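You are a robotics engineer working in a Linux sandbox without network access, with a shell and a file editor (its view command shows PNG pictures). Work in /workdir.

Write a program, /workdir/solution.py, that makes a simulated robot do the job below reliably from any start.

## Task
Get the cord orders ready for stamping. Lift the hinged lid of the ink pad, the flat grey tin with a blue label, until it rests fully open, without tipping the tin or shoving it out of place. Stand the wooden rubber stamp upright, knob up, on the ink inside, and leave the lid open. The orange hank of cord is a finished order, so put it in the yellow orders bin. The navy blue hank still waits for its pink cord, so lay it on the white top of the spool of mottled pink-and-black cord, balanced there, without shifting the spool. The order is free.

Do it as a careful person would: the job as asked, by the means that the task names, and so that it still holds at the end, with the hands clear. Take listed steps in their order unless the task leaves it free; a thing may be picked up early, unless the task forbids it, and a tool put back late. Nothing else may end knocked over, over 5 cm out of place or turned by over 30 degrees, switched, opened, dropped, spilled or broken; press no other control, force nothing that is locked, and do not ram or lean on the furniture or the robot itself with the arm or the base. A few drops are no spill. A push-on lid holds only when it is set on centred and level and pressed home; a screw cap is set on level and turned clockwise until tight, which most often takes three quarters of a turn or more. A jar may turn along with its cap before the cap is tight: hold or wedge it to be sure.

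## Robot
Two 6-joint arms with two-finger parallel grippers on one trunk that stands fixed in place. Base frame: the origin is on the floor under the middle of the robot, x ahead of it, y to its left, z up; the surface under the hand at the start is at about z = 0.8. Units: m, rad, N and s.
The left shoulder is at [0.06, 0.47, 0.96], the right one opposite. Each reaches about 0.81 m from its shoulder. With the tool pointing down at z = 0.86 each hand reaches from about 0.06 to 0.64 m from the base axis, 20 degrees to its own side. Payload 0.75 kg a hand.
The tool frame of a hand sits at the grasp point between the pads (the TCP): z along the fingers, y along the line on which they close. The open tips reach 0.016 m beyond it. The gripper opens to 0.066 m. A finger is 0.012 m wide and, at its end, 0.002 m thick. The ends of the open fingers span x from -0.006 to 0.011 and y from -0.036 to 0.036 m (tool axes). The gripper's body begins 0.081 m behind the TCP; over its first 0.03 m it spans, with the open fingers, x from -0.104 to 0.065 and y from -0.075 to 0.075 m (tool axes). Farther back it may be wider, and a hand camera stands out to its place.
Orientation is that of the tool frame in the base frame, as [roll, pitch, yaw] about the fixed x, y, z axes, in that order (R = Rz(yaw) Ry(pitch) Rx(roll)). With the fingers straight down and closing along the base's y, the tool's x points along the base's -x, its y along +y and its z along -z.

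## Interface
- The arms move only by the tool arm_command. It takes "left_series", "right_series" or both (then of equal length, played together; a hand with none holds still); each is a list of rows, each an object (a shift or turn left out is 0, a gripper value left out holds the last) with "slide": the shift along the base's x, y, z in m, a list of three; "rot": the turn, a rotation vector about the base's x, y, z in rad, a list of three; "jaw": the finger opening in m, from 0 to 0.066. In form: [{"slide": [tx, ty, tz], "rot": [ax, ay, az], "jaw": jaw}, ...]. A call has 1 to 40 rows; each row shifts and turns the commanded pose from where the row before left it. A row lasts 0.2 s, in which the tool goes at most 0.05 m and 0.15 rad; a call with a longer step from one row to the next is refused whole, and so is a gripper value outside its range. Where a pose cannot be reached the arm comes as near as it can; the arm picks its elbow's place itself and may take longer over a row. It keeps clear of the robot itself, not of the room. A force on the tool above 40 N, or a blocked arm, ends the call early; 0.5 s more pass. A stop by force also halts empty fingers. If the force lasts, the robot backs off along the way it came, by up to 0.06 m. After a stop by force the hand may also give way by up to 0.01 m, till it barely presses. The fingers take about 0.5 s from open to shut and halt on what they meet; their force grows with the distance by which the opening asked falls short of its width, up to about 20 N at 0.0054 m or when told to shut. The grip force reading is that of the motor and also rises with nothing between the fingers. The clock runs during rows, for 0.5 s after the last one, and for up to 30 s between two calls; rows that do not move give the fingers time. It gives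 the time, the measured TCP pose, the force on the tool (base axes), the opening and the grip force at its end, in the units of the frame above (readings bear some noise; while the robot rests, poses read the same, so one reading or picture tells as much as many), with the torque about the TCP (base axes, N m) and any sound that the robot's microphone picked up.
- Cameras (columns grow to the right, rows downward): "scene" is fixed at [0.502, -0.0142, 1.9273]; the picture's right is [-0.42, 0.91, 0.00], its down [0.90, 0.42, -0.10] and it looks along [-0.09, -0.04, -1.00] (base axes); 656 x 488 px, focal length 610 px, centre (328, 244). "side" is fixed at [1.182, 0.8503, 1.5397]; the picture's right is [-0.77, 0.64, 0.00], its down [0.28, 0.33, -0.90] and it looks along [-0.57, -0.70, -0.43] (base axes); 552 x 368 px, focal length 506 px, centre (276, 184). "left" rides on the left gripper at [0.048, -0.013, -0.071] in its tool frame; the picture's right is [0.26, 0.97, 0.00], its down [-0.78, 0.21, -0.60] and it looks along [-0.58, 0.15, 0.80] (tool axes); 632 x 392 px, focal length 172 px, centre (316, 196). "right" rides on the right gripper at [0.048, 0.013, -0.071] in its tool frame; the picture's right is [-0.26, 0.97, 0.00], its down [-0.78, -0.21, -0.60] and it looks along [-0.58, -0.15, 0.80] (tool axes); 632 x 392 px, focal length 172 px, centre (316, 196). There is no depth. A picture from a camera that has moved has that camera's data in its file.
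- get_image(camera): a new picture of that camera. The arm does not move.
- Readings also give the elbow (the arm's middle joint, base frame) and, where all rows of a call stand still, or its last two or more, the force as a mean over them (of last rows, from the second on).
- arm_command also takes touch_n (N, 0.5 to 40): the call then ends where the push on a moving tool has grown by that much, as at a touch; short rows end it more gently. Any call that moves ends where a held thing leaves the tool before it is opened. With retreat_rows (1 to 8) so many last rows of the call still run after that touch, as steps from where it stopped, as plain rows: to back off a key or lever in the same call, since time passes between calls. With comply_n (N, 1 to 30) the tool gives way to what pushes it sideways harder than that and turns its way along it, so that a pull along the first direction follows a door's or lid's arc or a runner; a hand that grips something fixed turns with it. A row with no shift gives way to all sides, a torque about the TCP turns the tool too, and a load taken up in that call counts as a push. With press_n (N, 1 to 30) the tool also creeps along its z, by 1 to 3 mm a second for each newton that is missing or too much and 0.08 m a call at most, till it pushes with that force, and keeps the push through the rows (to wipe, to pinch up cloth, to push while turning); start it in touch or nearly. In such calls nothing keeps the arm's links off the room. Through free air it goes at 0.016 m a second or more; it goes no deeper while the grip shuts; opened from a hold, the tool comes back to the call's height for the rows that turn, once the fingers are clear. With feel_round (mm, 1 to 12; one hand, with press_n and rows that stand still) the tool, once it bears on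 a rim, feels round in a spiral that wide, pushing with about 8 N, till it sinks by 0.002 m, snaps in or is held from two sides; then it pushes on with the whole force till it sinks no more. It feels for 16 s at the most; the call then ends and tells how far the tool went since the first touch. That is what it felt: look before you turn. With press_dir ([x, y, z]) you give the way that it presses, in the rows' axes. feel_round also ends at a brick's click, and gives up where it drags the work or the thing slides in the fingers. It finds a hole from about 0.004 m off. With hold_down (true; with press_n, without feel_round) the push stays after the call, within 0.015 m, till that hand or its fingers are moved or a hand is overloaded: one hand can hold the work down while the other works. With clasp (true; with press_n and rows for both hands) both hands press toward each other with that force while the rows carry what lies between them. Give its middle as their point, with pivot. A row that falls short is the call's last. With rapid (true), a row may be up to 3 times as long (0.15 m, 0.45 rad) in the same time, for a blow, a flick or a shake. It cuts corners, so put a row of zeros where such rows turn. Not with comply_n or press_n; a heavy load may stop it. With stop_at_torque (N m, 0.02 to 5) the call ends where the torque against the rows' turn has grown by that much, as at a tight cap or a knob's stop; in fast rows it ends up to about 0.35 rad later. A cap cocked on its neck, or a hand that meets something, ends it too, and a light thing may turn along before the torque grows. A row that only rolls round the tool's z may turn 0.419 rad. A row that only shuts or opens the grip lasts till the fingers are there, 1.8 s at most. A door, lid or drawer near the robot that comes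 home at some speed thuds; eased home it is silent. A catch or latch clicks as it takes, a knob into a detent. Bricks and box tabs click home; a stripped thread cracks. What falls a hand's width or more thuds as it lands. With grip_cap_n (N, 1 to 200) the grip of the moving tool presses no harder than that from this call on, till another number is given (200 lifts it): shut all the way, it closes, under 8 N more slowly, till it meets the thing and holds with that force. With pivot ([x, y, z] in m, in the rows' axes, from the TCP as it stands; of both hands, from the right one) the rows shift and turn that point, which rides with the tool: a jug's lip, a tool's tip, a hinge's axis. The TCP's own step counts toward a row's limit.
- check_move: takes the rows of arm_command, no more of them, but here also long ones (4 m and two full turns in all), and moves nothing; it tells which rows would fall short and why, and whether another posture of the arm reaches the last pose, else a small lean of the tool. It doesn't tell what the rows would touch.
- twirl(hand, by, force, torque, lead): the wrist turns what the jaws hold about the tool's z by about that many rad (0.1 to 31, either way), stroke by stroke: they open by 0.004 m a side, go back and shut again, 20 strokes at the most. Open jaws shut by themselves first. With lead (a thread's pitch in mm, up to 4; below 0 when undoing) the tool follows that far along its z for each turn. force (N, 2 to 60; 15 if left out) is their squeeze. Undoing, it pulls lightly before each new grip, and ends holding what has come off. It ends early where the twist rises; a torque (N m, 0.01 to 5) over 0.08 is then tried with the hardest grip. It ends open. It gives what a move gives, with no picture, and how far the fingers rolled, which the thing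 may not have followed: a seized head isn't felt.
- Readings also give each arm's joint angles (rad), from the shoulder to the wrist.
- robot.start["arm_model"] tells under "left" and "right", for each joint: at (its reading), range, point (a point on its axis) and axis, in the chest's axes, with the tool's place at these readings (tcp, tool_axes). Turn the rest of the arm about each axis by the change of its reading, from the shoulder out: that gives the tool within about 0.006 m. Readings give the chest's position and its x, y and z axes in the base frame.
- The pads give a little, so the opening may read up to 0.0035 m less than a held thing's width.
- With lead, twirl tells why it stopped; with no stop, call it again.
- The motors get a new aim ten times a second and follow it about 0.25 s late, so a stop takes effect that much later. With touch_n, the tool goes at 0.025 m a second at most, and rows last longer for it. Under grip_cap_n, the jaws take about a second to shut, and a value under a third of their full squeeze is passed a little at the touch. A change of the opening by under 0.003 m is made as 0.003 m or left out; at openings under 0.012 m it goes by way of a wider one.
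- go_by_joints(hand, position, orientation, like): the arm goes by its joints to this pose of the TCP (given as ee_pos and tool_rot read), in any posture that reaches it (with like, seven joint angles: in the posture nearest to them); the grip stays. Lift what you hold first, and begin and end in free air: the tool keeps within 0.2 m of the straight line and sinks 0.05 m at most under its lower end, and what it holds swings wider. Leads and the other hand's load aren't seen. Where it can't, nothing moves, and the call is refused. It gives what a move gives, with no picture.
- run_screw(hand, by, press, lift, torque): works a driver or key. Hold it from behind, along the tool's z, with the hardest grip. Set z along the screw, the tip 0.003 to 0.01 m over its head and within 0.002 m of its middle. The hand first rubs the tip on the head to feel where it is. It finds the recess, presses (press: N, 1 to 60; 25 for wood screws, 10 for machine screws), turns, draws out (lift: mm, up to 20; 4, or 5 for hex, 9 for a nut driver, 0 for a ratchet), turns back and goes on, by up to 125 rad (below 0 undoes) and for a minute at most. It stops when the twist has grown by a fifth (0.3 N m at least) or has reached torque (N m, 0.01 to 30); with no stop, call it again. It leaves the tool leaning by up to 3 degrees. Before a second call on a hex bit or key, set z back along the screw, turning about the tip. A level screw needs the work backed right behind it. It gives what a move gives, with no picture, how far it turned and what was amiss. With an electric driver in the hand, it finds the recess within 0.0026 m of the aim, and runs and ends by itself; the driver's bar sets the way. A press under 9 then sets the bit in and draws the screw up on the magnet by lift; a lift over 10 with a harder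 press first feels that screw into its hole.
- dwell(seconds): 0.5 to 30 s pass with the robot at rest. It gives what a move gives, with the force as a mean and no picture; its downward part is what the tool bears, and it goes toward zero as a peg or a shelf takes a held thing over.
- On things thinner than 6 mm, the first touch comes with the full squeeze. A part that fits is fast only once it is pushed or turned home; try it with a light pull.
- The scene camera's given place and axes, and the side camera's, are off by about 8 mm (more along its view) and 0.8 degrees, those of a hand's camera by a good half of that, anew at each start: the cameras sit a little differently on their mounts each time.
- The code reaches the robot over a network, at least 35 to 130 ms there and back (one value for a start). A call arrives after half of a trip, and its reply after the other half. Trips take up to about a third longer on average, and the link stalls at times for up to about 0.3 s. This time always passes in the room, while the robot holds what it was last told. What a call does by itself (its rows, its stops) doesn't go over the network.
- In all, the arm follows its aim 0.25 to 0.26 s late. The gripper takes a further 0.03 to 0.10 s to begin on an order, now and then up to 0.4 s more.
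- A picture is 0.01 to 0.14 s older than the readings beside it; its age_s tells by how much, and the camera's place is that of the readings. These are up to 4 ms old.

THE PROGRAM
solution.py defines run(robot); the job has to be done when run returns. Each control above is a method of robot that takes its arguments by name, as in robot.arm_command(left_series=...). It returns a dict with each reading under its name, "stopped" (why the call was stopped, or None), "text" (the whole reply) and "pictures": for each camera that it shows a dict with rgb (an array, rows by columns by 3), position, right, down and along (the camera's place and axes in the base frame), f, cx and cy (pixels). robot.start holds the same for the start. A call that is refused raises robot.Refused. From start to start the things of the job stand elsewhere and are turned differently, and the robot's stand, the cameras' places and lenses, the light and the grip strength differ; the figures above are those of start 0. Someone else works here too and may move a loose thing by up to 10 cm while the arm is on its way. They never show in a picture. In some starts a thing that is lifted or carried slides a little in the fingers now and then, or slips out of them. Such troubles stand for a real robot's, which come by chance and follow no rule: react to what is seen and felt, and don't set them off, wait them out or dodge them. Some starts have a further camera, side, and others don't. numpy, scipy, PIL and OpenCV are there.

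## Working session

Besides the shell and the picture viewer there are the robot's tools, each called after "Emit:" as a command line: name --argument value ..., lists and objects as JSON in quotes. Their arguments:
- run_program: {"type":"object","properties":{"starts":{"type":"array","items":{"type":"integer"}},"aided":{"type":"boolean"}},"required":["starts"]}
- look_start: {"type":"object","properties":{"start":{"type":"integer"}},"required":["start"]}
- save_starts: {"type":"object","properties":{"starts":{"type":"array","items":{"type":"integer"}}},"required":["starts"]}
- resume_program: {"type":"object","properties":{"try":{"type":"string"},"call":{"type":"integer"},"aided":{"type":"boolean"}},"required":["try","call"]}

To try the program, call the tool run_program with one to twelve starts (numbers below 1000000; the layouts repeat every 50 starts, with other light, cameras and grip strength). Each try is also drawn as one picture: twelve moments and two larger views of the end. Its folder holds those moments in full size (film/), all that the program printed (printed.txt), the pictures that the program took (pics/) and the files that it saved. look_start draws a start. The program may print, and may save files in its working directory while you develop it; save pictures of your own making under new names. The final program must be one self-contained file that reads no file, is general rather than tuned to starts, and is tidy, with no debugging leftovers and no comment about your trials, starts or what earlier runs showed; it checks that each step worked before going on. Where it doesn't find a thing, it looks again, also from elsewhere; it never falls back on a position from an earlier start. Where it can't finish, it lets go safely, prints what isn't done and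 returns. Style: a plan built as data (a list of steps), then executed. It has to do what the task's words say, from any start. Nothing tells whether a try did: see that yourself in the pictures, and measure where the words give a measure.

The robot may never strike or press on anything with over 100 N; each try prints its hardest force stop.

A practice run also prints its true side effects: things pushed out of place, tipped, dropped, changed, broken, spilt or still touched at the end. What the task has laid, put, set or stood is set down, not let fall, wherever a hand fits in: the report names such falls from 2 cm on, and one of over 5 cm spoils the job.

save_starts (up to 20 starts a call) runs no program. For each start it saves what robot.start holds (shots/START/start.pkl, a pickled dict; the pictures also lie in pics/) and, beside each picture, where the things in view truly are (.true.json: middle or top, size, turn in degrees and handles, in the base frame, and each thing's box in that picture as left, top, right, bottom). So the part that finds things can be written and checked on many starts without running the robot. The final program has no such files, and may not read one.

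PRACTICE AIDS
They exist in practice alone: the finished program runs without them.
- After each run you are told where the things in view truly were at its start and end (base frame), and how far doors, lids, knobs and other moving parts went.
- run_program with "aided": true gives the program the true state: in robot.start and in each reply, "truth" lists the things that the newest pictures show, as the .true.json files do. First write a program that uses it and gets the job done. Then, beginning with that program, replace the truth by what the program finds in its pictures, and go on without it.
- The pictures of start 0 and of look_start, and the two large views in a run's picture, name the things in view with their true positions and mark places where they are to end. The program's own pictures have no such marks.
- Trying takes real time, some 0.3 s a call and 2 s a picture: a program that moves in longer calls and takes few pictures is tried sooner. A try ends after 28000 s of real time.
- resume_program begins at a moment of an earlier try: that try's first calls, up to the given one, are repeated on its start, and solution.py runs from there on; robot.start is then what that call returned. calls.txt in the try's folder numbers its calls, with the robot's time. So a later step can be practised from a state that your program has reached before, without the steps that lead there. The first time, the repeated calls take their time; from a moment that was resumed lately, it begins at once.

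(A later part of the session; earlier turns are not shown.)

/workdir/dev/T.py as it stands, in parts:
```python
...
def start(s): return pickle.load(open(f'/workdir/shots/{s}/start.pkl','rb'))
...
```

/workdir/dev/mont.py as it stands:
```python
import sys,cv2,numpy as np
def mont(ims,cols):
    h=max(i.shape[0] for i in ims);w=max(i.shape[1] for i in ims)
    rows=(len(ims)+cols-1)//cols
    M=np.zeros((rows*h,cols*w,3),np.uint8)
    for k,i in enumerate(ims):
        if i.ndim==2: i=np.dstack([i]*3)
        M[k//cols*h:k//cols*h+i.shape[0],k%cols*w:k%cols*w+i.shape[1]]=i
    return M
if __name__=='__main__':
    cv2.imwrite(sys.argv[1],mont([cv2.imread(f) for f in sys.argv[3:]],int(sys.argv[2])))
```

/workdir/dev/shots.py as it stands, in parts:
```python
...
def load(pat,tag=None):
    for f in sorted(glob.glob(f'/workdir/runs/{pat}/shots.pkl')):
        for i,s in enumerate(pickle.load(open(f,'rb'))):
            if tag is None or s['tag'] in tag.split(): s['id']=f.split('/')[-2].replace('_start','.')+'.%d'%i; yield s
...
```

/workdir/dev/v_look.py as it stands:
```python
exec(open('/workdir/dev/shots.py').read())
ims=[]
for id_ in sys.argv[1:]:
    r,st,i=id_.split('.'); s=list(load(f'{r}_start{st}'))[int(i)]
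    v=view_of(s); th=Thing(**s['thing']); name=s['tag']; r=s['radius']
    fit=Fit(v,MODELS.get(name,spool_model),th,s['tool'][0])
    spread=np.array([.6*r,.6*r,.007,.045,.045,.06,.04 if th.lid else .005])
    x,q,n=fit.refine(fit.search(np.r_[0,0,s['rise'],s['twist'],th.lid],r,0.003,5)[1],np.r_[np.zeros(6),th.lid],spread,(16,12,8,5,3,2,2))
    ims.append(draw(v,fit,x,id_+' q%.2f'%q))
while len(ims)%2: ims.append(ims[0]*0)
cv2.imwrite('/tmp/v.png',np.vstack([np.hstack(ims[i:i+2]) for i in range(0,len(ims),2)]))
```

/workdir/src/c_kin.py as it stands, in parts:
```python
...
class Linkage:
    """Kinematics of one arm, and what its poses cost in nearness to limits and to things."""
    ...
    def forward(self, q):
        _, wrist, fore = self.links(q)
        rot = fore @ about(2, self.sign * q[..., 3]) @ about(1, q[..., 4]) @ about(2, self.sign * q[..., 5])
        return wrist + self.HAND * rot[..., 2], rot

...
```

```bash
cd /workdir; cat src/a_head.py src/b_geom.py src/c_kin.py src/e_carryplan.py
```

```text
"""Get the cord orders ready for stamping.

The job is a list of steps (PLAN, at the end of the file). Each step finds its things with the scene camera, plans
against a model of the arm and the table, corrects by the hand's camera, acts, and is then checked by a new look.
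Lengths are in metres and angles in radians.
"""
import copy
import itertools
from dataclasses import dataclass, field, replace

import cv2
import numpy as np
from scipy import ndimage as ndi
from scipy.spatial.transform import Rotation

HANDS = ('left', 'right')
TABLE = 0.8
UP = np.array([0.0, 0.0, 1.0])
DOWN = np.diag([-1.0, 1.0, -1.0])
DEG = np.pi / 180
JAW = 0.066

# The things, each in its own frame: origin on the table under its middle, x along its length.
HANK_HALF, HANK_RADIUS = 0.067, 0.0145
STAMP_BLOCK = np.array([0.031, 0.016, 0.016])
KNOB_HEIGHT, KNOB_RADIUS = 0.062, 0.016
UPRIGHT = (0, 0.0)
STAMP_RESTS = {UPRIGHT: 0.0, (0, 90 * DEG): 0.016, (1, 107 * DEG): 0.034}  # by axis and angle of its fall: the origin's height
BIN_HALF, BIN_RIM, BIN_FLOOR = np.array([0.1175, 0.075]), 0.125, 0.0045
SPOOL_RADIUS, SPOOL_TOP = 0.046, 0.118
HINGE = np.array([0.0, 0.036, 0.017])
TAB_EDGE = np.array([0.0, -0.048, 0.016])
LID_TOP, INK_TOP = 0.0195, 0.014
PAD_MIDDLE, INK_HALF = np.array([0.0, -0.001, INK_TOP]), np.array([0.05, 0.032])
LID_OPEN, SHUT = 130 * DEG, 12 * DEG  # a lid below SHUT counts as shut


class Setback(Exception):
    """A step did not go as planned; the table is looked at afresh and the step is tried again."""


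# ---------------------------------------------------------------- geometry

def unit(v):
    v = np.asarray(v, float)
    return v / np.linalg.norm(v, axis=-1, keepdims=True)


def wrap(angle, period=2 * np.pi):
    return (angle + period / 2) % period - period / 2


def ramp(value, low, high):
    return np.clip((value - low) / (high - low), 0, 1)


def about(axis, angle):
    """Rotation matrices about the x, y or z axis (0, 1, 2)."""
    angle = np.asarray(angle, float)
    i, j = (axis + 1) % 3, (axis + 2) % 3
    m = np.zeros(angle.shape + (3, 3))
    m[..., axis, axis] = 1
    m[..., i, i] = m[..., j, j] = np.cos(angle)
    m[..., j, i] = np.sin(angle)
    m[..., i, j] = -np.sin(angle)
    return m


def turn(rotvec):
    return Rotation.from_rotvec(rotvec).as_matrix()


def rotvec(rot):
    return Rotation.from_matrix(rot).as_rotvec()


def apply(rot, v):
    return (rot @ np.asarray(v, float)[..., None])[..., 0]


def grid(*axes):
    """All combinations of the given values, one flat array for each axis."""
    return [a.ravel() for a in np.meshgrid(*axes, indexing='ij')]


def polyline(corners, step):
    corners = np.asarray(corners, float)
    parts = [np.linspace(a, b, int(np.ceil(np.linalg.norm(b - a) / step)), endpoint=False)
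             for a, b in zip(corners, corners[1:])]
    return np.vstack(parts + [corners[-1:]])


def rectangle(x0, x1, y0, y1, z):
    return np.array([[x0, y0, z], [x1, y0, z], [x1, y1, z], [x0, y1, z], [x0, y0, z]])


def on_lid(points, angle):
    """Where points of the shut lid are in the tin's frame once the lid has opened by the angle."""
    return HINGE + apply(about(0, -np.asarray(angle)), np.asarray(points) - HINGE)


@dataclass
class Solid:
    """A box, or an upright cylinder, that the hand has to keep clear of."""
    middle: np.ndarray
    rot: np.ndarray
    half: tuple
    round: bool = False

    def distance(self, points):
        local = np.abs((points - self.middle) @ self.rot)
        if self.round:
            local = np.stack([np.hypot(local[:, 0], local[:, 1]), np.zeros(len(local)), local[:, 2]], 1)
        over = local - self.half
        return np.linalg.norm(np.maximum(over, 0), axis=1) + np.minimum(over.max(1), 0)


TABLETOP = Solid(np.array([0.5, 0, TABLE]), np.eye(3), (2, 2, 0))


@dataclass
class Thing:
    kind: str
    pos: np.ndarray
    yaw: float = 0.0
    lid: float = 0.0
    fall: tuple = UPRIGHT

    @property
    def rot(self):
        return about(2, self.yaw) @ about(*self.fall)

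    def place(self, points):
        return self.pos + np.asarray(points) @ self.rot.T

    def local(self, points):
        return (np.asarray(points) - self.pos) @ self.rot

    def block(self, x, y, half_x, half_y, top, round=False):
        return Solid(self.place([x, y, top / 2]), self.rot, (half_x, half_y, top / 2), round)

    def solids(self):
        if self.kind == 'hank':
            return [self.block(0, 0, HANK_HALF, HANK_RADIUS + 0.002, 2 * HANK_RADIUS)]
        if self.kind == 'stamp':
            return [self.block(0, 0, *STAMP_BLOCK),
                    self.block(0, 0, KNOB_RADIUS, KNOB_RADIUS, KNOB_HEIGHT + KNOB_RADIUS, True)]
        if self.kind == 'spool':
            return [self.block(0, 0, SPOOL_RADIUS + 0.004, SPOOL_RADIUS + 0.004, SPOOL_TOP, True)]
        if self.kind == 'bin':
            x, y = BIN_HALF - 0.003
            return [self.block(*wall, BIN_RIM) for s in (-1, 1)
                    for wall in ((s * x, 0, 0.003, y + 0.003), (0, s * y, x + 0.003, 0.003))]
        lid = Solid(self.place(on_lid([0, -0.007, 0.0175], self.lid)), self.rot @ about(0, -self.lid),
                    (0.055, 0.041, 0.002))
        return [self.block(0, 0, 0.055, 0.038, HINGE[2]), lid]


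def near(one, other, distance):
    return np.linalg.norm((one.pos - other.pos)[:2]) < distance


def solids_of(things, *leave_out):
    return [s for name, thing in things.items() if name not in leave_out for s in thing.solids()]


# ---------------------------------------------------------------- the arm's shape and reach

FINGER = np.vstack([polyline(edge, 0.009) for edge in (
    [[-0.0016, 0, 0.016], [-0.0141, 0.0033, -0.02], [-0.024, 0.005, -0.045]],
    [[0.0078, 0, 0.016], [0.0134, 0.002, -0.01], [0.02, 0.005, -0.045]],
    [[-0.0016, 0.0026, 0.016], [-0.0141, 0.017, -0.02], [-0.024, 0.044, -0.047], [-0.024, 0.044, -0.07]],
    [[0.0078, 0.0026, 0.016], [0.0134, 0.013, -0.01], [0.02, 0.044, -0.047], [0.02, 0.044, -0.07]])])
PALM = np.vstack([polyline(rectangle(*face), step) for face, step in (
    ((-0.035, 0.035, -0.075, 0.075, -0.081), 0.012), ((-0.035, 0.035, -0.075, 0.075, -0.115), 0.04),
    ((-0.104, -0.035, -0.026, 0.026, -0.081), 0.014), ((-0.104, -0.035, -0.026, 0.026, -0.13), 0.04),
    ((0.035, 0.065, -0.035, 0.035, -0.072), 0.018), ((0.035, 0.065, -0.035, 0.035, -0.11), 0.04),
    ((-0.04, 0.04, -0.04, 0.04, -0.16), 0.04))])
ROOMY = 0.03


def hand_points(jaw):
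    finger = FINGER + [0, jaw / 2, 0]
    return np.vstack([finger, finger * [1, -1, 1], PALM])


def clearance(points, solids):
    """For each set of points (rows), the least distance to the solids, up to ROOMY."""
    flat = points.reshape(-1, 3)
    least = np.full(len(flat), ROOMY)
    for solid in solids:
        reach = np.abs(solid.rot) @ solid.half + ROOMY
        near = np.flatnonzero(flat[:, 2] < solid.middle[2] + reach[2])
        near = near[(np.abs(flat[near, :2] - solid.middle[:2]) < reach[:2]).all(1)]
        least[near] = np.minimum(least[near], solid.distance(flat[near]))
    return least.reshape(points.shape[:-1]).min(-1)


class Linkage:
    """Kinematics of one arm, and what its poses cost in nearness to limits and to things."""
    UPPER, FORE, HAND, BEND = 0.3059, 0.300, 0.200, 0.1974

    def __init__(self, start, hand):
        model = start['arm_model'][hand]
        self.hand = hand
        self.shoulder = np.array(model['point'][1]) + start['chest position']
        self.sign = -1.0 if hand == 'left' else 1.0
        self.limits = np.array(model['range'])[[0, 1, 3, 4, 5, 6]]
        self.setbacks = []  # postures in which something went wrong; plans avoid those where that happened twice
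        self.correct()

    def correct(self, rise=0.0, twist=(0.0, 0.0, 0.0), under_way=False):
        """Notes how far the tool is off its reading. A plan under way may use up the margins that it was made with."""
        self.rise, self.twist, self.past_margin = rise, np.array(twist), 4.0 if under_way else np.inf

    def links(self, q):
        """Elbow, wrist and the forearm's axes."""
        waist = about(2, self.sign * q[..., 0])
        elbow = self.shoulder + self.UPPER * (waist @ about(1, q[..., 1] + self.BEND))[..., 2]
        fore = waist @ about(1, q[..., 1] + q[..., 2])
        return elbow, elbow + self.FORE * fore[..., 2], fore

    def forward(self, q):
        _, wrist, fore = self.links(q)
        rot = fore @ about(2, self.sign * q[..., 3]) @ about(1, q[..., 4]) @ about(2, self.sign * q[..., 5])
        return wrist + self.HAND * rot[..., 2], rot

    def inverse(self, pos, rot):
        w = pos - self.HAND * rot[..., 2] - self.shoulder
        waist, out = np.arctan2(w[..., 1], w[..., 0]), np.hypot(w[..., 0], w[..., 1])
        cosine = ((w ** 2).sum(-1) - self.UPPER ** 2 - self.FORE ** 2) / (2 * self.UPPER * self.FORE)
        bend = np.arccos(np.clip(cosine, -1, 1))
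        lift = np.arctan2(out, w[..., 2]) - np.arctan2(self.FORE * np.sin(bend), self.UPPER + self.FORE * np.cos(bend))
        m = np.swapaxes(about(2, waist) @ about(1, lift + bend), -1, -2) @ rot
        return np.stack([self.sign * waist, lift - self.BEND, bend + self.BEND,
                         self.sign * np.arctan2(m[..., 1, 2], m[..., 0, 2]), np.arccos(np.clip(m[..., 2, 2], -1, 1)),
                         self.sign * np.arctan2(m[..., 2, 1], -m[..., 2, 0])], -1)

    def joints(self, pos, rot):
        """Joint readings at which the tool truly has this pose, given how far it was seen to be off its reading."""
        return self.inverse(pos - self.rise * UP, turn(-self.twist) @ rot)

    def tool(self, q):
        pos, rot = self.forward(q)
        return pos + self.rise * UP, turn(self.twist) @ rot

    def within_reach(self, pos, rot, reach=0.58):
        """The tool's axes, leant toward the shoulder by as little as keeps the wrist within reach."""
        home = self.shoulder - pos
        far = np.linalg.norm(home, axis=-1)
        widest = np.arccos(np.clip((far ** 2 + self.HAND ** 2 - reach ** 2) / (2 * far * self.HAND), -1, 1))
        excess = np.maximum(np.arccos((-rot[..., 2] * unit(home)).sum(-1)) - widest, 0)
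        return turn(unit(np.cross(home, rot[..., 2])) * excess[..., None]) @ rot if excess.size else rot

    def strain(self, q):
        """Zero for a comfortable posture, growing toward the limits, infinite beyond them."""
        to_stop = np.minimum(q - self.limits[:, 0], self.limits[:, 1] - q).min(-1)
        spare = np.minimum.reduce([to_stop, q[..., 2] - self.BEND - 0.42, q[..., 4] - 0.15, 2.0 - np.abs(q[..., 3])])
        strain = 2 * ramp(spare, 0.45, 0) ** 2 + 2 * ramp(spare, 0.3, 0) ** 2 + np.where(spare > 0.05, 0, self.past_margin)
        return np.where((to_stop > 0.025) & (spare > -0.07), strain, np.inf)

    def room(self, q, solids, jaw, load=None, handled=()):
        """How far the arm keeps from the solids and the table in each posture.

        `load` are points of a held thing in the tool's frame. The fingers' ends may touch the `handled` solids.
        """
        hand = hand_points(jaw)
        bulk = np.flatnonzero(hand[:, 2] < -0.04)
        pos, rot = self.tool(q)
        points = pos[:, None] + (hand if load is None else np.vstack([hand, load])) @ np.swapaxes(rot, 1, 2)
        elbow, wrist, _ = self.links(q)
        fore = wrist[:, None] + np.linspace(0, 1, 8)[:, None] * (elbow - wrist)[:, None] - 0.045 * UP
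        return np.minimum.reduce([clearance(np.concatenate([points, fore], 1), solids), points[:, bulk, 2].min(1) - TABLE,
                                  clearance(points[:, bulk], handled) + 0.003])

    def cost(self, pos, rot, solids, jaw=JAW, load=None, handled=()):
        """Cost of poses; infinite where one is out of reach or all but touches something."""
        q = self.joints(pos, rot)
        jinx = sum(np.exp(-8 * ((q.reshape(-1, 6) - bad) ** 2).sum(1)) for bad in self.setbacks)
        cost = self.strain(q.reshape(-1, 6)) + 12 * np.maximum(jinx - 1, 0)
        reached = np.flatnonzero(np.isfinite(cost))
        for first in range(0, len(reached), 1000):
            part = reached[first:first + 1000]
            room = self.room(q.reshape(-1, 6)[part], solids, jaw, load, handled)
            cost[part] += 6 * (1 - room / ROOMY) ** 3 + np.select([room > 0.004, room > 0.001], [0, self.past_margin], np.inf)
        return cost.reshape(q.shape[:-1])


# ---------------------------------------------------------------- planning: taking and putting

PICK_HOVER, PICK_JAW, TIP_GAP = 0.075, 0.052, 0.003
FINGER_TIPS = rectangle(-0.0016, 0.0078, -PICK_JAW / 2, PICK_JAW / 2, 0.016)


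@dataclass
class Poses:
    """Candidate poses, each with a cost of its own."""
    pos: np.ndarray
    rot: np.ndarray
    cost: np.ndarray

    def __getitem__(self, index):
        return Poses(self.pos[index], self.rot[index], self.cost[index])


def hank_grasps():
    """Tool poses in a hank's frame: astride its middle, leaning along it, the tips just off the table."""
    spin, tilt, side, shift = grid([0, np.pi], np.arange(-50, 51, 10) * DEG, np.arange(-20, 21, 10) * DEG, [0, -0.016, 0.016])
    rot = leaning(side, tilt, spin)
    tips = FINGER_TIPS @ np.swapaxes(rot, 1, 2)
    height = TIP_GAP - tips[..., 2].min(1)
    middle = apply(rot, [0.002, 0, 0]) + height[:, None] * UP
    touch = middle + rot[..., 2] * ((HANK_RADIUS - middle[:, 2]) / rot[:, 2, 2])[:, None]
    pos = np.stack([shift - touch[:, 0], -touch[:, 1], height], 1)
    return Poses(pos, rot, 1.2 * tilt ** 2 + (side / (10 * DEG)) ** 2 + 35 * np.abs(shift))


def stamp_grasps(stamp):
    """Tool poses in the stamp's frame: round the thickest part of its knob, with the very tips if it has fallen over."""
    upright = stamp.fall == UPRIGHT
    spin, tilt = grid(np.arange(0, 360, 15) * DEG, np.arange(*((-50, 31) if upright else (-70, 71)), 10) * DEG)
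    rot = about(2, spin) @ about(1, tilt) @ DOWN
    pos = KNOB_HEIGHT * UP - apply(rot, [0.002, 0, -0.004 if upright else 0.005])
    tips = pos[:, None] + FINGER_TIPS @ np.swapaxes(rot, 1, 2)
    spare = (tips - KNOB_HEIGHT * UP) @ stamp.rot[2] + KNOB_RADIUS
    return Poses(pos, rot, np.where(upright | (spare.min(1) > 0.002), 2 * tilt ** 2, np.inf))


def shape_points(kind):
    if kind == 'stamp':
        x, y, z = STAMP_BLOCK
        return np.vstack([polyline(rectangle(-x, x, -y, y, h), 0.012) for h in (0, z)])
    x, angle = grid(np.linspace(-HANK_HALF, HANK_HALF, 9), np.arange(0, 360, 60) * DEG)
    return np.stack([x, HANK_RADIUS * np.sin(angle), HANK_RADIUS * (1 - np.cos(angle))], 1)


def places_in_bin(bin_, grasp):
    """Poses for a hank along the bin, as low as the hand, which is wider than the bin, can bring it."""
    yaw, x, y, roll, pitch = grid(np.add.outer([0, 180], [0, -15, 15]).ravel() * DEG, [0, -0.02, 0.02, -0.036, 0.036], [0, -0.01, 0.01, -0.02, 0.02],
                                  np.array([0, -7, 7]) * DEG, np.arange(-24, 25, 6) * DEG)
    rot = about(2, yaw) @ about(1, pitch) @ about(0, roll)
    dip = 0.055 * np.abs(pitch)
    pos = np.stack([x, y, BIN_FLOOR + HANK_RADIUS + dip], 1) - HANK_RADIUS * rot[..., 2]
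    hand = hand_points(IN_BIN.jaw)
    hand = pos[:, None] + (grasp.pos + hand[(hand[:, 2] < -0.03) & (hand[:, 2] > -0.1)] @ grasp.rot.T) @ np.swapaxes(rot, 1, 2)
    over_wall = np.abs((np.abs(hand[..., :2]) - BIN_HALF).max(-1)) < 0.0105
    gap = np.maximum(np.where(over_wall, BIN_RIM + 0.0045 - hand[..., 2], 0).max(1), 0)
    cost = np.where(gap + dip < 0.046, 2.5 * ((gap + dip) / 0.02) ** 2 + 60 * gap + 10 * np.abs(x) + np.abs(roll), np.inf)
    return Poses(bin_.place(pos + gap[:, None] * UP), bin_.rot @ rot, cost)


def places_on_spool(spool, grasp):
    yaw = np.arange(0, 360, 10) * DEG
    return Poses(np.tile(spool.place(SPOOL_TOP * UP), (len(yaw), 1)), about(2, yaw), np.zeros(len(yaw)))


def places_on_ink(tin, grasp):
    yaw = np.add.outer([0, 180], [0, -10, 10]).ravel() * DEG
    return Poses(np.tile(tin.place(PAD_MIDDLE), (len(yaw), 1)), tin.rot @ about(2, yaw), 4 * np.abs(wrap(yaw, np.pi)))


def over(pos, rot, height):
    """The place from which the tool comes down on a pose: above it, and drawn back if it leans."""
    return pos + height * UP - 0.03 * (rot[..., 2] * [1, 1, 0])


@dataclass
class Carry:
    """One arm's grasp of a thing (tool in the thing's frame) and the tool's pose for putting it down."""
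    cost: float = np.inf
    arm: Linkage = None
    grasp: Poses = None
    put: Poses = None
    load: np.ndarray = None
    goal: 'Goal' = None


def unlike(rot, like):
    return 0 if like is None else np.minimum(6 * np.linalg.norm(rot - like, axis=(1, 2)), 1.5)


def held_points(kind, grasp):
    return (shape_points(kind) - grasp.pos) @ grasp.rot


def plan_put(arm, things, name, grasp, goal, like=None):
    """The best of the goal's places for a thing held by this grasp, if possible with the tool's axes `like`."""
    places = goal.places(things.get(goal.target), grasp)
    pos, rot = places.pos + apply(places.rot, grasp.pos), places.rot @ grasp.rot
    load = held_points(things[name].kind, grasp)
    beside, everything = solids_of(things, name, goal.support), solids_of(things, name)
    under = things[goal.support].solids() if goal.support else ()
    cost = places.cost + unlike(rot, like)
    for weight, spot, solids in ((0.6, pos, beside), (0.3, pos + 0.5 * goal.hover * UP, beside),
                                 (0.3, over(pos, rot, goal.hover), everything)):
        live = np.isfinite(cost)
        axes = rot[live] if spot is pos else arm.within_reach(spot[live], rot[live])
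        cost[live] += weight * arm.cost(spot[live], axes, solids, goal.jaw, load, under)
    best = cost.argmin()
    return Poses(pos[best], rot[best], cost[best]), load


def plan_carry(arm, things, name, goal, like=None):
    """The best pair of grasp and place for this arm, if possible with the tool's axes `like` at the grasp."""
    thing = things[name]
    grasps = stamp_grasps(thing) if thing.kind == 'stamp' else hank_grasps()
    pos, rot = thing.place(grasps.pos), thing.rot @ grasps.rot
    grasps.cost += unlike(rot, like)
    for weight, spot in ((0.6, pos), (0.3, pos + 0.03 * UP), (0.2, over(pos, rot, PICK_HOVER))):
        grasps.cost += weight * arm.cost(spot, rot, solids_of(things, name), PICK_JAW, handled=thing.solids())
    eye = over(pos, rot, PICK_HOVER) + apply(rot, [0.048, 0, -0.071])
    sight = eye[:, None] + np.linspace(0.1, 0.9, 9)[:, None] * (thing.pos + 0.015 * UP - eye)[:, None]
    grasps.cost += 3 * ramp(clearance(sight, solids_of(things, name)), 0.02, 0)
    best = Carry()
    for tried, index in enumerate(np.argsort(grasps.cost)):
        if grasps.cost[index] >= best.cost or (tried >= goal.patience and best.arm):
            break
        put, load = plan_put(arm, things, name, grasps[index], goal)
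        swing = np.abs(arm.joints(put.pos, put.rot) - arm.joints(pos[index], rot[index]))[3:].sum()
        cost = grasps.cost[index] + put.cost + 0.1 * swing
        if cost < best.cost:
            best = Carry(cost, arm, grasps[index], put, load, goal)
    return best


def best_carry(arms, things, name, goal):
    return min((plan_carry(arm, things, name, goal) for arm in arms), key=lambda carry: carry.cost)


@dataclass
class Goal:
    """Where a thing is to go: its candidate poses, what it comes to rest on, and how the hand gets there."""
    target: str
    places: callable
    support: str = None
    hover: float = 0.045
    jaw: float = 0.056
    press: float = 0.012
    patience: int = 250
    aside: float = 0.0
    doubt: float = 0.025


IN_BIN = Goal('bin', places_in_bin, hover=0.125, jaw=0.03, press=0, patience=60, doubt=0.015)
ON_SPOOL = Goal('pink', places_on_spool, 'pink', hover=0.055, aside=0.03)
ON_INK = Goal('tin', places_on_ink, 'tin', jaw=0.05)


def plan_relay(arms, things, name, goal, later):
    """A carry to a free spot of the table from which an arm can take the thing on to its goal, as things stand `later`."""
    x, y = grid(np.arange(0.33, 0.46, 0.03), np.arange(-0.24, 0.33, 0.04))
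    spots = np.stack([x, y, np.full(len(x), TABLE)], 1)
    free = np.min([solid.distance(spots + height * UP) for solid in solids_of(later, name) for height in (0, 0.08)], 0)
    stops = [(abs(np.linalg.norm(spot - taker.shoulder) - 0.5) / 3 - min(room, 0.13) + np.linalg.norm(spot - things[name].pos) / 8,
              taker, spot) for taker in arms if np.linalg.norm(later[goal.target].pos - taker.shoulder) < 0.76
             for spot, room in zip(spots, free) if room > 0.075]
    carries = [Carry()]
    for _, taker, spot in sorted(stops, key=lambda stop: stop[0])[:12]:
        for yaw in np.arctan2(*(spot - taker.shoulder)[1::-1]) + np.array([0, -0.7, 0.7]):
            places = Poses(np.tile(spot, (2, 1)), about(2, [yaw, yaw + np.pi]), np.zeros(2))
            carry = best_carry(arms, things, name, Goal(None, lambda *_, places=places: places, patience=60))
            if carry.arm:
                onward = plan_carry(taker, {**later, name: Thing(things[name].kind, spot, yaw)}, name, goal)
                carries += [replace(carry, cost=carry.cost + onward.cost)] * bool(onward.arm)
        if len(carries) > 4:
            break
    return min(carries, key=lambda carry: carry.cost)
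```

```bash
cd /workdir; export OMP_NUM_THREADS=1 OPENBLAS_NUM_THREADS=1; cat > dev/p_plays.py <<'E'
exec(open('/workdir/dev/shots.py').read())
run,lo,hi=sys.argv[1],int(sys.argv[2]),int(sys.argv[3])
P=pickle.load(open(f'/workdir/runs/{run}/plays.pkl','rb'))
r0=pickle.load(open('/workdir/shots/%d/start.pkl'%(int(run.split('start')[1])%50),'rb'))
N=open(f'/workdir/runs/{run}/notes.txt').read().split('\n'); last=lo
for p in P:
    if lo<=p['line']<=hi:
        for i in range(last,p['line']): print('   #',i,N[i][:70])
        last=p['line']; L=Linkage(r0,p['hand'])
        a=L.forward(p['q0']); b=L.forward(p['q1']); c=L.forward(p['path'][-1])
        print(p['hand'][0],len(p['path']),'T' if p['stopped'] else ' ','at',b[0],'aim',c[0],'z',b[1][:,2].round(2),'q',p['q1'].round(2),'F',p['F'])
E
python3 dev/p_plays.py 020_start26 22 36; python3 dev/v_look.py 020.26.13 020.26.14 020.26.17
```

```text
r 8   at [ 0.555 -0.27   0.908] aim [ 0.555 -0.27   0.911] z [ 0.01  0.   -1.  ] q [ 0.39  0.68  1.05 -0.    1.4   0.16] F [0.2, -1.2, -8.2]
r 6   at [ 0.557 -0.271  0.992] aim [ 0.554 -0.271  0.994] z [ 0.01 -0.01 -1.  ] q [ 0.39  0.69  0.76 -0.01  1.69  0.17] F [-24.7, -9.9, -8.9]
r 28   at [ 0.25  -0.468  1.114] aim [ 0.25  -0.47   1.099] z [ 0.01  0.01 -1.  ] q [ 0.   -0.55  1.89  0.01  1.78 -0.07] F [9.2, 2.0, 5.3]
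   # 22 survey#12 t114 ti(460,-21,800) st(507,93,800) or(557,-262,800) na(504,
   # 23 == the navy hank lies on the pink spool
l 27   at [0.48  0.262 0.892] aim [0.482 0.262 0.902] z [ 0.26 -0.74 -0.62] q [ 0.16  0.34  1.99  1.3   0.8  -1.57] F [3.3, 0.8, 5.1]
   # 24   look#13 l navy [-4  2 -6] [-1  1 -1  0] q0.56 n264 w0.0660
l 3   at [0.494 0.239 0.867] aim [0.494 0.238 0.868] z [ 0.3  -0.73 -0.62] q [ 0.22  0.42  1.96  1.42  0.71 -1.69] F [-12.4, 5.0, 4.6]
   # 25   look#14 l navy [-2 -2 -6] [-1  0 -1  0] q0.52 n344 w0.0660
   # 26    cmd left 0.052  ->  pos [0.4956, 0.2379, 0.8668] w 0.052 F [-12.3, 
l 2   at [0.495 0.241 0.861] aim [0.496 0.24  0.861] z [ 0.29 -0.73 -0.62] q [ 0.22  0.44  1.95  1.43  0.72 -1.67] F [-13.8, 1.9, 3.5]
l 3   at [0.497 0.239 0.847] aim [0.496 0.24  0.845] z [ 0.3  -0.73 -0.62] q [ 0.22  0.48  1.95  1.48  0.7  -1.73] F [-6.2, 2.8, 6.0]
   # 27    cmd left -1 {'touch_n': 3.5} -> stopped in row 7 (left hand): the f
l 8 T at [0.498 0.24  0.83 ] aim [0.496 0.24  0.818] z [ 0.3  -0.73 -0.62] q [ 0.22  0.53  1.95  1.52  0.7  -1.79] F [-0.8, -1.0, -1.1]
l 1   at [0.494 0.241 0.831] aim [0.496 0.24  0.833] z [ 0.29 -0.72 -0.63] q [ 0.22  0.51  1.96  1.5   0.7  -1.76] F [14.1, -2.9, -9.6]
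l 1   at [0.496 0.241 0.833] aim [0.496 0.24  0.833] z [ 0.29 -0.73 -0.62] q [ 0.22  0.51  1.96  1.51  0.7  -1.78] F [-2.5, -0.9, -6.6]
   # 28    cmd left 0  ->  pos [0.4973, 0.2407, 0.8349] w 0.0186 F [-3.0, -1.0
   # 29   held#15 w0.0186
l 4   at [0.497 0.241 0.87 ] aim [0.496 0.24  0.873] z [ 0.3  -0.72 -0.62] q [ 0.22  0.42  1.95  1.39  0.71 -1.62] F [-2.3, 0.3, -9.5]
l 31   at [0.598 0.    0.993] aim [0.594 0.001 1.006] z [ 0.55 -0.53 -0.64] q [0.7  0.82 0.75 0.07 0.7  0.33] F [-11.0, 10.2, 0.4]
   # 30   held#16 w0.0183
   # 31   look#17 l pink [ 1 -3  4] [0 0 0 0] q0.89 n324 w0.0183
l 3   at [ 0.58  -0.021  0.996] aim [ 0.581 -0.02   0.996] z [ 0.56 -0.57 -0.6 ] q [0.75 0.79 0.81 0.07 0.61 0.35] F [27.3, -24.3, 2.0]
   # 32   held#18 w0.0183
l 4   at [ 0.595 -0.037  0.967] aim [ 0.597 -0.037  0.968] z [ 0.6  -0.61 -0.51] q [0.75 0.87 0.83 0.1  0.41 0.31] F [-19.5, 17.1, 0.7]
l 1   at [ 0.598 -0.037  0.967] aim [ 0.597 -0.037  0.968] z [ 0.61 -0.6  -0.52] q [0.75 0.88 0.8  0.08 0.43 0.34] F [-23.3, 23.2, -2.6]
l 2   at [ 0.598 -0.037  0.958] aim [ 0.597 -0.037  0.959] z [ 0.56 -0.57 -0.6 ] q [0.75 0.95 0.64 0.07 0.62 0.35] F [-27.9, 24.3, -4.2]
   # 33    cmd left -1 {'touch_n': 3.5} -> stopped in row 2 (left hand): the f
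l 8 T at [ 0.598 -0.036  0.957] aim [ 0.597 -0.037  0.929] z [ 0.56 -0.57 -0.6 ] q [0.74 0.95 0.64 0.07 0.63 0.34] F [-21.0, 18.4, -5.6]
l 2   at [ 0.598 -0.037  0.963] aim [ 0.598 -0.036  0.953] z [ 0.56 -0.57 -0.6 ] q [0.74 0.95 0.63 0.08 0.64 0.34] F [7.7, -8.3, 1.2]
l 2   at [ 0.599 -0.037  0.943] aim [ 0.598 -0.037  0.959] z [ 0.55 -0.56 -0.61] q [0.74 0.98 0.63 0.07 0.62 0.34] F [-1.2, 1.4, 4.0]
   # 34    cmd left -1 {'touch_n': 3.5} -> stopped in row 1 (left hand): the f
l 4 T at [ 0.6   -0.037  0.942] aim [ 0.597 -0.037  0.929] z [ 0.56 -0.57 -0.61] q [0.74 0.98 0.63 0.07 0.61 0.34] F [-10.1, 8.9, -3.4]
```

View /tmp/v.png

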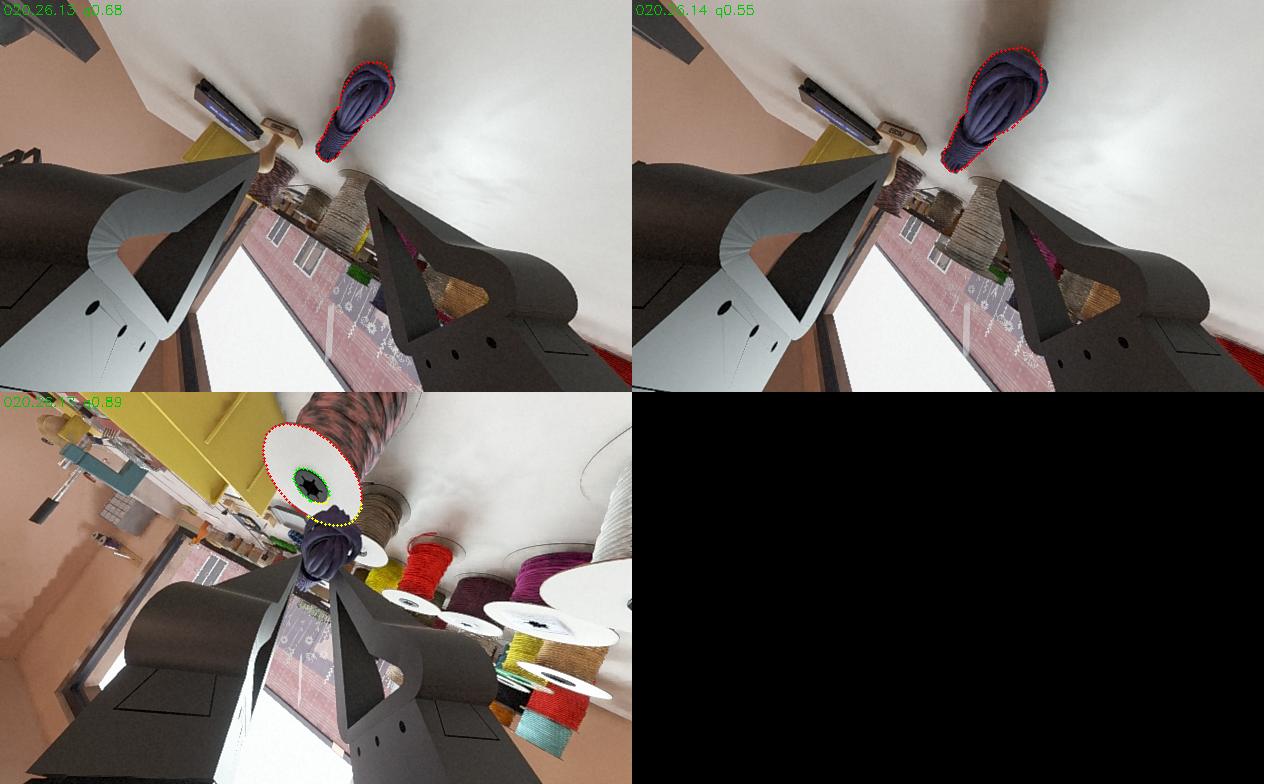

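```bash
cd /workdir; export OMP_NUM_THREADS=1 OPENBLAS_NUM_THREADS=1; python3 dev/p_plays.py 020_start26 36 40 | head -12; grep -l "passed its limit" runs/*/notes.txt; grep -h "passed its limit a" runs/*/notes.txt | grep -v SETB | cut -c1-20,90-170; grep -n . runs/020_start26/calls.txt | sed -n 70,90p | tr '\n' ';'; python3 - <<'E'
import pickle,glob,numpy as np
rows=[]
for f in sorted(glob.glob('/workdir/runs/0[12]*/plays.pkl')):
    P=pickle.load(open(f,'rb'))
    for p in P: rows.append((p['q1'][2],np.linalg.norm(p['F']),p['q1'][4]))
r=np.array(rows); print(len(r))
for lo,hi in ((.5,.68),(.68,.75),(.75,.85),(.85,.95),(.95,1.05),(1.05,1.2),(1.2,1.5),(1.5,3)):
    m=(r[:,0]>=lo)&(r[:,0]<hi); print(lo,hi,m.sum(),np.percentile(r[m,1],[50,90,99,100]).round(0) if m.any() else '')
E
```

```text
   # 36    cmd left -1  -> stopped in row 3 (left hand): the force on the tool
l 4 T at [ 0.598 -0.037  0.948] aim [ 0.597 -0.037  0.968] z [ 0.56 -0.57 -0.6 ] q [0.74 0.96 0.66 0.08 0.6  0.34] F [-13.5, 11.9, -1.3]
   # 37 SETBACK the left arm stopped: stopped in row 3 (left hand): the force 
l 6   at [ 0.587 -0.022  0.979] aim [ 0.584 -0.022  0.989] z [ 0.55 -0.56 -0.61] q [0.74 0.84 0.78 0.08 0.62 0.33] F [24.4, -22.9, -0.7]
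l 34   at [0.249 0.467 1.119] aim [0.25  0.47  1.096] z [ 0.04 -0.02 -1.  ] q [-0.01 -0.57  1.89  0.02  1.78 -0.01] F [9.2, -0.8, 7.7]
   # 38 survey#19 t168 ti(460,-21,800) st(507,93,800) or(556,-262,800) na(625,
   # 39 == the stamp stands clear of the lid
l 28   at [0.504 0.104 0.916] aim [0.505 0.1   0.934] z [ 0.08 -0.31 -0.95] q [ 0.62  0.65  1.11  0.23  1.14 -0.72] F [-18.4, 13.7, -2.5]
runs/006_start0/notes.txt
runs/008_start4/notes.txt
runs/020_start26/notes.txt
STOP stopped in row eadings are from after the stop); the commanded pose is now the measured one
   cmd left -1  -> s pos [0.5978, -0.0367, 0.9482] w 0.0563 F [-13.5, 11.9, -1.3] 
70:70 148.1 s arm_command;71:71 149.3 s arm_command;72:72 150.4 s arm_command;73:73 151.3 s arm_command;74:74 152.4 s arm_command;75:75 153.4 s arm_command;76:76 154.8 s arm_command;77:77 156.0 s arm_command;78:78 157.2 s arm_command;79:79 159.1 s arm_command;80:80 159.9 s arm_command;81:81 160.7 s arm_command;82:82 168.1 s arm_command;83:83 168.2 s get_image;84:84 181.5 s arm_command;85:85 181.7 s get_image;86:86 183.2 s arm_command;87:87 183.2 s get_image;88:88 184.4 s arm_command;89:89 185.2 s arm_command;90:90 186.0 s arm_command;2821
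0.5 0.68 40 [18. 34. 37. 37.]
0.68 0.75 30 [25. 33. 36. 36.]
0.75 0.85 94 [22. 32. 36. 37.]
0.85 0.95 123 [23. 31. 34. 34.]
0.95 1.05 217 [20. 29. 31. 32.]
1.05 1.2 464 [19. 27. 29. 30.]
1.2 1.5 666 [16. 23. 26. 28.]
1.5 3 1186 [12. 17. 20. 22.]
```

```bash
cd /workdir; export OMP_NUM_THREADS=1 OPENBLAS_NUM_THREADS=1; grep -n "" runs/020_start23/notes.txt | sed -n '/lid rests/,$p' | cut -c1-130 | head -24; grep -n "" runs/020_start27/notes.txt | sed -n '/lid rests/,$p' | cut -c1-150 | head -30
```

```text
40:== the ink pad's lid rests fully open
41:  look#21 l tin [-5  1  3] [-1  0  2  3] q0.79 n536 w0.0661
42:  look#22 l tin [ 4  1 -1] [-1  4  2  0] q0.79 n600 w0.0661
43:   cmd left 0.046  ->  pos [0.4455, 0.0284, 0.8483] w 0.046 F [6.6, -9.7, -5.8] 
44:  look#23 l tin [2 1 0] [0 4 2 0] q0.68 n484 w0.0460
45:   cmd left 0 {'grip_cap_n': 4} ->  pos [0.4398, 0.0299, 0.8185] w 0.0262 F [-7.7, 12.3, 5.6] 
46:   cmd left 0.046 {'grip_cap_n': 200} ->  pos [0.4194, 0.0198, 0.8727] w 0.0456 F [9.7, -14.5, -3.6] 
47:survey#24 t244 ti(390,13,800) st(305,130,800) or(577,-164,800) na(544,139,918) bi(604,-157,800) pi(548,134,800) lid 44/None S2
48:== the ink pad's lid rests fully open
49:  look#25 l tin [-5 -1  3] [-1  1  1 44] q0.85 n628 w0.0657
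50:  look#26 l tin [3 1 2] [-2  2  2 43] q0.82 n732 w0.0657
51:  look#27 l tin [-1 -2  3] [ 0  1  1 46] q0.79 n772 w0.0657
52:   end of swing lid None tilt None
53:survey#29 t291 ti(389,14,800) st(307,132,800) or(578,-161,800) na(547,139,918) bi(605,-155,800) pi(550,136,800) lid 132/None S2
54:== the stamp stands on the ink
55:  look#30 l stamp [-7  0  0] [0 1 1 0] q0.85 n192 w0.0657
56:  look#31 l stamp [ 1 -1 -1] [1 1 1 0] q0.88 n228 w0.0657
57:   cmd left 0.052  ->  pos [0.3134, 0.1319, 0.8918] w 0.0517 F [-3.0, 2.6, 2.0] 
58:   cmd left 0  ->  pos [0.3118, 0.1334, 0.8573] w 0.0266 F [5.3, -6.0, 10.9] 
59:  held#32 w0.0266
60:  held#33 w0.0266
61:  look#34 l tin [ 1 -1  3] [  0   0   2 133] q0.59 n520 w0.0266
62:  held#35 w0.0266
63:   cmd left -1 {'touch_n': 3.5} -> stopped in row 6 (left hand): the force on the tool changed by as much pos [0.3941, 0.0214, 
36:== the ink pad's lid rests fully open
37:  look#19 r tin [ 3 -1  1] [1 0 0 2] q0.99 n416 w0.0657
38:  look#20 r tin [ 2  0 -2] [ 0  2 -1  0] q0.91 n812 w0.0657
39:   cmd right 0.046  ->  pos [0.5379, -0.0083, 0.8522] w 0.0455 F [2.8, 5.4, 3.9] 
40:  look#21 r tin [-1 -1 -1] [0 1 0 0] q0.80 n1432 w0.0455
41:   cmd right 0 {'grip_cap_n': 4} ->  pos [0.5354, -0.0052, 0.8281] w 0.0175 F [-10.3, -15.2, 6.7] 
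42:SETBACK the fingers did not close on the tab
43:   cmd right 0.032 {'grip_cap_n': 200} ->  pos [0.5365, -0.0053, 0.8289] w 0.0314 F [3.4, 3.5, 0.8] 
44:survey#22 t190 ti(483,-25,800) st(309,297,800) or(536,-184,800) na(550,121,918) bi(556,-178,800) pi(552,118,800) lid 0/None S2
45:== the ink pad's lid rests fully open
46:  look#23 r tin [ 3 -1  1] [1 0 0 2] q0.96 n636 w0.0660
47:  look#24 r tin [ 2  1 -1] [ 0  2 -1  0] q0.92 n772 w0.0660
48:   cmd right 0.046  ->  pos [0.5306, -0.0142, 0.8583] w 0.0459 F [0.8, 0.7, -6.9] 
49:  look#25 r tin [-1 -1 -1] [0 1 0 0] q0.82 n1236 w0.0459
50:   cmd right 0 {'grip_cap_n': 4} ->  pos [0.5245, -0.0173, 0.8245] w 0.0261 F [-7.8, -13.0, 6.3] 
51:   cmd right 0.046 {'grip_cap_n': 200} ->  pos [0.4991, -0.0168, 0.8911] w 0.0462 F [16.7, 23.7, -3.0] 
52:survey#26 t242 ti(482,-23,800) st(307,297,800) or(534,-184,800) na(548,121,918) bi(555,-178,800) pi(550,119,800) lid 53/None S2
53:== the ink pad's lid rests fully open
54:  look#27 l tin [12  4 -2] [-3  4  0 46] q0.95 n616 w0.0657
55:  look#28 l tin [-8 -4  1] [-2  0 -1 50] q0.85 n812 w0.0657
56:  look#29 l tin [-3 -1  2] [ 0 -2 -1 52] q0.60 n984 w0.0657
57:   end of swing lid None tilt None
58:survey#31 t283 ti(481,-23,800) st(308,297,800) or(535,-184,800) na(549,122,918) bi(555,-178,800) pi(551,119,800) lid 132/None S2
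59:== the stamp stands on the ink
60:  look#32 l stamp [-7  1  2] [-1 -1 -1  0] q1.00 n164 w0.0657
61:  look#33 l stamp [0 0 2] [-1 -1 -2  0] q1.00 n200 w0.0657
62:   cmd left 0.052  ->  pos [0.3138, 0.2976, 0.8893] w 0.0515 F [-0.2, -0.7, 4.8] 
63:   cmd left 0  ->  pos [0.3143, 0.2974, 0.855] w 0.0264 F [-3.8, 2.1, 6.0] 
64:  held#34 w0.0264
65:  held#35 w0.0264
```

```bash
cd /workdir; export OMP_NUM_THREADS=1 OPENBLAS_NUM_THREADS=1; python3 dev/p_plays.py 020_start27 37 43 | cut -c1-150;  python3 dev/p_plays.py 020_start27 47 50 | cut -c1-150; grep -n -B9 -A3 SETB runs/020_start23/notes.txt | cut -c1-150; python3 dev/v_look.py 020.27.20 020.27.21 020.27.24 020.27.25
```

```text
r 2   at [ 0.537 -0.007  0.896] aim [ 0.537 -0.007  0.897] z [ 0.72 -0.01 -0.7 ] q [ 0.95  0.93  0.83 -0.77  1.    0.98] F [14.4, 18.6, -5.9]
r 3   at [ 0.538 -0.008  0.856] aim [ 0.539 -0.007  0.855] z [ 0.72  0.   -0.69] q [ 0.95  0.97  0.88 -0.82  0.92  1.07] F [0.7, 3.8, 4.9]
   # 37   look#20 r tin [ 2  0 -2] [ 0  2 -1  0] q0.91 n812 w0.0657
   # 38    cmd right 0.046  ->  pos [0.5379, -0.0083, 0.8522] w 0.0455 F [2.8,
r 1   at [ 0.54  -0.005  0.852] aim [ 0.54  -0.006  0.85 ] z [ 0.75  0.02 -0.67] q [ 0.95  0.98  0.91 -0.88  0.88  1.12] F [14.4, 20.9, -5.8]
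r 1   at [ 0.54  -0.007  0.851] aim [ 0.54  -0.006  0.85 ] z [ 0.75  0.03 -0.66] q [ 0.95  0.97  0.93 -0.89  0.87  1.13] F [15.4, 23.0, -6.7]
r 5   at [ 0.538 -0.008  0.832] aim [ 0.539 -0.007  0.83 ] z [ 0.75  0.02 -0.66] q [ 0.95  0.99  0.96 -0.93  0.84  1.2 ] F [-3.5, -5.0, 7.3]
r 1   at [ 0.539 -0.006  0.831] aim [ 0.539 -0.007  0.83 ] z [ 0.75  0.02 -0.67] q [ 0.95  1.    0.94 -0.91  0.85  1.17] F [-13.5, -20.5, 5.1]
   # 39   look#21 r tin [-1 -1 -1] [0 1 0 0] q0.80 n1432 w0.0455
r 1   at [ 0.538 -0.007  0.831] aim [ 0.537 -0.007  0.829] z [ 0.74  0.01 -0.68] q [ 0.95  1.01  0.91 -0.88  0.88  1.15] F [-12.2, -19.7, 5.0]
r 1   at [ 0.537 -0.006  0.83 ] aim [ 0.537 -0.007  0.829] z [ 0.73  0.02 -0.68] q [ 0.95  1.    0.92 -0.88  0.86  1.16] F [15.2, 21.1, -4.6]
r 1   at [ 0.537 -0.006  0.83 ] aim [ 0.537 -0.007  0.829] z [ 0.74  0.02 -0.67] q [ 0.95  1.    0.93 -0.9   0.86  1.17] F [-5.0, -7.8, 5.8]
r 1   at [ 0.537 -0.006  0.83 ] aim [ 0.537 -0.007  0.829] z [ 0.74  0.01 -0.67] q [ 0.95  1.01  0.92 -0.89  0.87  1.16] F [-3.6, -7.6, 6.8]
   # 40    cmd right 0 {'grip_cap_n': 4} ->  pos [0.5354, -0.0052, 0.8281] w 0
   # 41 SETBACK the fingers did not close on the tab
   # 42    cmd right 0.032 {'grip_cap_n': 200} ->  pos [0.5365, -0.0053, 0.828
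r 6   at [ 0.517 -0.007  0.864] aim [ 0.519 -0.006  0.87 ] z [ 0.73  0.   -0.69] q [ 0.98  0.91  0.98 -0.86  0.92  1.12] F [14.2, 21.6, -6.6]
r 37   at [ 0.255 -0.466  1.121] aim [ 0.25  -0.47   1.101] z [ 0.05  0.01 -1.  ] q [ 0.01 -0.55  1.87  0.01  1.77  0.03] F [9.7, 0.8, 6.6]
   # 47    cmd right 0.046  ->  pos [0.5306, -0.0142, 0.8583] w 0.0459 F [0.8,
r 2   at [ 0.531 -0.013  0.85 ] aim [ 0.531 -0.015  0.849] z [ 0.65 -0.02 -0.76] q [ 0.94  0.98  0.84 -0.7   0.99  0.99] F [18.5, 25.4, -5.1]
r 5   at [ 0.529 -0.016  0.831] aim [ 0.53  -0.015  0.829] z [ 0.66 -0.02 -0.75] q [ 0.94  0.99  0.89 -0.73  0.95  1.04] F [-7.5, -12.3, 7.2]
r 1   at [ 0.53  -0.015  0.831] aim [ 0.53  -0.015  0.829] z [ 0.66 -0.03 -0.75] q [ 0.94  1.01  0.86 -0.73  0.97  1.03] F [-14.1, -20.6, 4.1]
r 1   at [ 0.529 -0.013  0.832] aim [ 0.53  -0.015  0.829] z [ 0.65 -0.02 -0.76] q [ 0.94  1.01  0.85 -0.71  0.97  1.01] F [14.0, 18.7, -4.2]
r 1   at [ 0.529 -0.013  0.831] aim [ 0.53  -0.015  0.829] z [ 0.65 -0.02 -0.76] q [ 0.94  1.    0.87 -0.72  0.95  1.04] F [16.2, 24.3, -3.6]
   # 48   look#25 r tin [-1 -1 -1] [0 1 0 0] q0.82 n1236 w0.0459
r 1   at [ 0.528 -0.015  0.831] aim [ 0.528 -0.014  0.829] z [ 0.64 -0.04 -0.77] q [ 0.94  1.01  0.85 -0.7   0.99  1.01] F [-14.1, -19.0, 5.6]
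r 1   at [ 0.529 -0.014  0.83 ] aim [ 0.528 -0.014  0.829] z [ 0.64 -0.03 -0.77] q [ 0.94  1.01  0.84 -0.7   0.98  1.01] F [-3.7, -4.2, 5.9]
r 1   at [ 0.529 -0.015  0.83 ] aim [ 0.528 -0.014  0.829] z [ 0.64 -0.03 -0.77] q [ 0.93  1.01  0.85 -0.7   0.98  1.02] F [15.5, 20.4, 7.5]
r 1   at [ 0.529 -0.015  0.83 ] aim [ 0.528 -0.014  0.829] z [ 0.64 -0.03 -0.77] q [ 0.94  1.01  0.85 -0.7   0.98  1.02] F [6.0, 4.4, 8.0]
   # 49    cmd right 0 {'grip_cap_n': 4} ->  pos [0.5245, -0.0173, 0.8245] w 0
r 3   at [ 0.53  -0.013  0.834] aim [ 0.527 -0.015  0.838] z [ 0.64 -0.03 -0.77] q [ 0.94  1.01  0.83 -0.69  0.99  1.  ] F [10.7, 13.8, -8.2]
r 3   at [ 0.524 -0.016  0.845] aim [ 0.526 -0.015  0.847] z [ 0.63 -0.04 -0.77] q [ 0.94  0.98  0.86 -0.69  1.01  0.98] F [16.5, 22.3, -7.6]
r 3   at [ 0.523 -0.015  0.855] aim [ 0.523 -0.015  0.855] z [ 0.64 -0.04 -0.77] q [ 0.94  0.96  0.86 -0.68  1.02  0.99] F [13.6, 16.5, -6.8]
r 3   at [ 0.521 -0.015  0.864] aim [ 0.52  -0.016  0.863] z [ 0.64 -0.03 -0.77] q [ 0.95  0.94  0.87 -0.68  1.02  0.99] F [16.6, 19.1, -7.7]
r 3   at [ 0.516 -0.017  0.871] aim [ 0.516 -0.017  0.871] z [ 0.64 -0.03 -0.77] q [ 0.95  0.91  0.9  -0.68  1.03  0.99] F [17.0, 22.5, -5.6]
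r 3   at [ 0.51  -0.017  0.878] aim [ 0.51  -0.017  0.878] z [ 0.64 -0.03 -0.77] q [ 0.96  0.88  0.93 -0.69  1.03  1.  ] F [17.3, 22.3, -5.7]
r 3   at [ 0.505 -0.02   0.885] aim [ 0.505 -0.018  0.884] z [ 0.64 -0.04 -0.77] q [ 0.97  0.86  0.96 -0.69  1.04  1.01] F [15.1, 23.2, -4.3]
r 3   at [ 0.499 -0.017  0.89 ] aim [ 0.498 -0.019  0.89 ] z [ 0.64 -0.03 -0.77] q [ 0.97  0.84  0.98 -0.69  1.03  1.01] F [16.4, 23.6, -3.8]
1-survey#0 t13 ti(407,31,800) st(320,143,800) or(316,-137,800) na(375,322,800) bi(618,-144,800) pink? lid 0/None S2
2-== the spool of pink-and-black cord is picked out
3-  look#1 l spool 1 [14 12  1] [-3  3  2  0] q0.99 n288 w0.0661
4-  pinkness 0.92
5-survey#2 t27 ti(393,18,800) st(306,131,800) or(302,-150,800) na(361,310,800) bi(604,-156,800) pi(548,136,800) lid 0/None S2
6-== the orange hank lies in the yellow bin
7-  look#3 r orange [-4 -9 -2] [ 1 -1 -1  0] q0.78 n364 w0.0661
8-  look#4 r orange [ 2  5 -1] [-2  1 -2  0] q0.83 n372 w0.0661
9-  look#5 r orange [-2 -6 -2] [ 1 -1 -1  0] q0.80 n376 w0.0661
10:SETBACK the right arm stays [-0.     0.005  0.015] off its aim
11-survey#6 t82 ti(394,23,800) st(308,136,800) or(304,-145,800) na(363,315,800) bi(606,-151,800) pi(550,141,800) lid 0/None S2
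12-== the orange hank lies in the yellow bin
13-  look#7 r orange [ 1 -1 -2] [-2  1 -1  0] q0.79 n388 w0.0661
```

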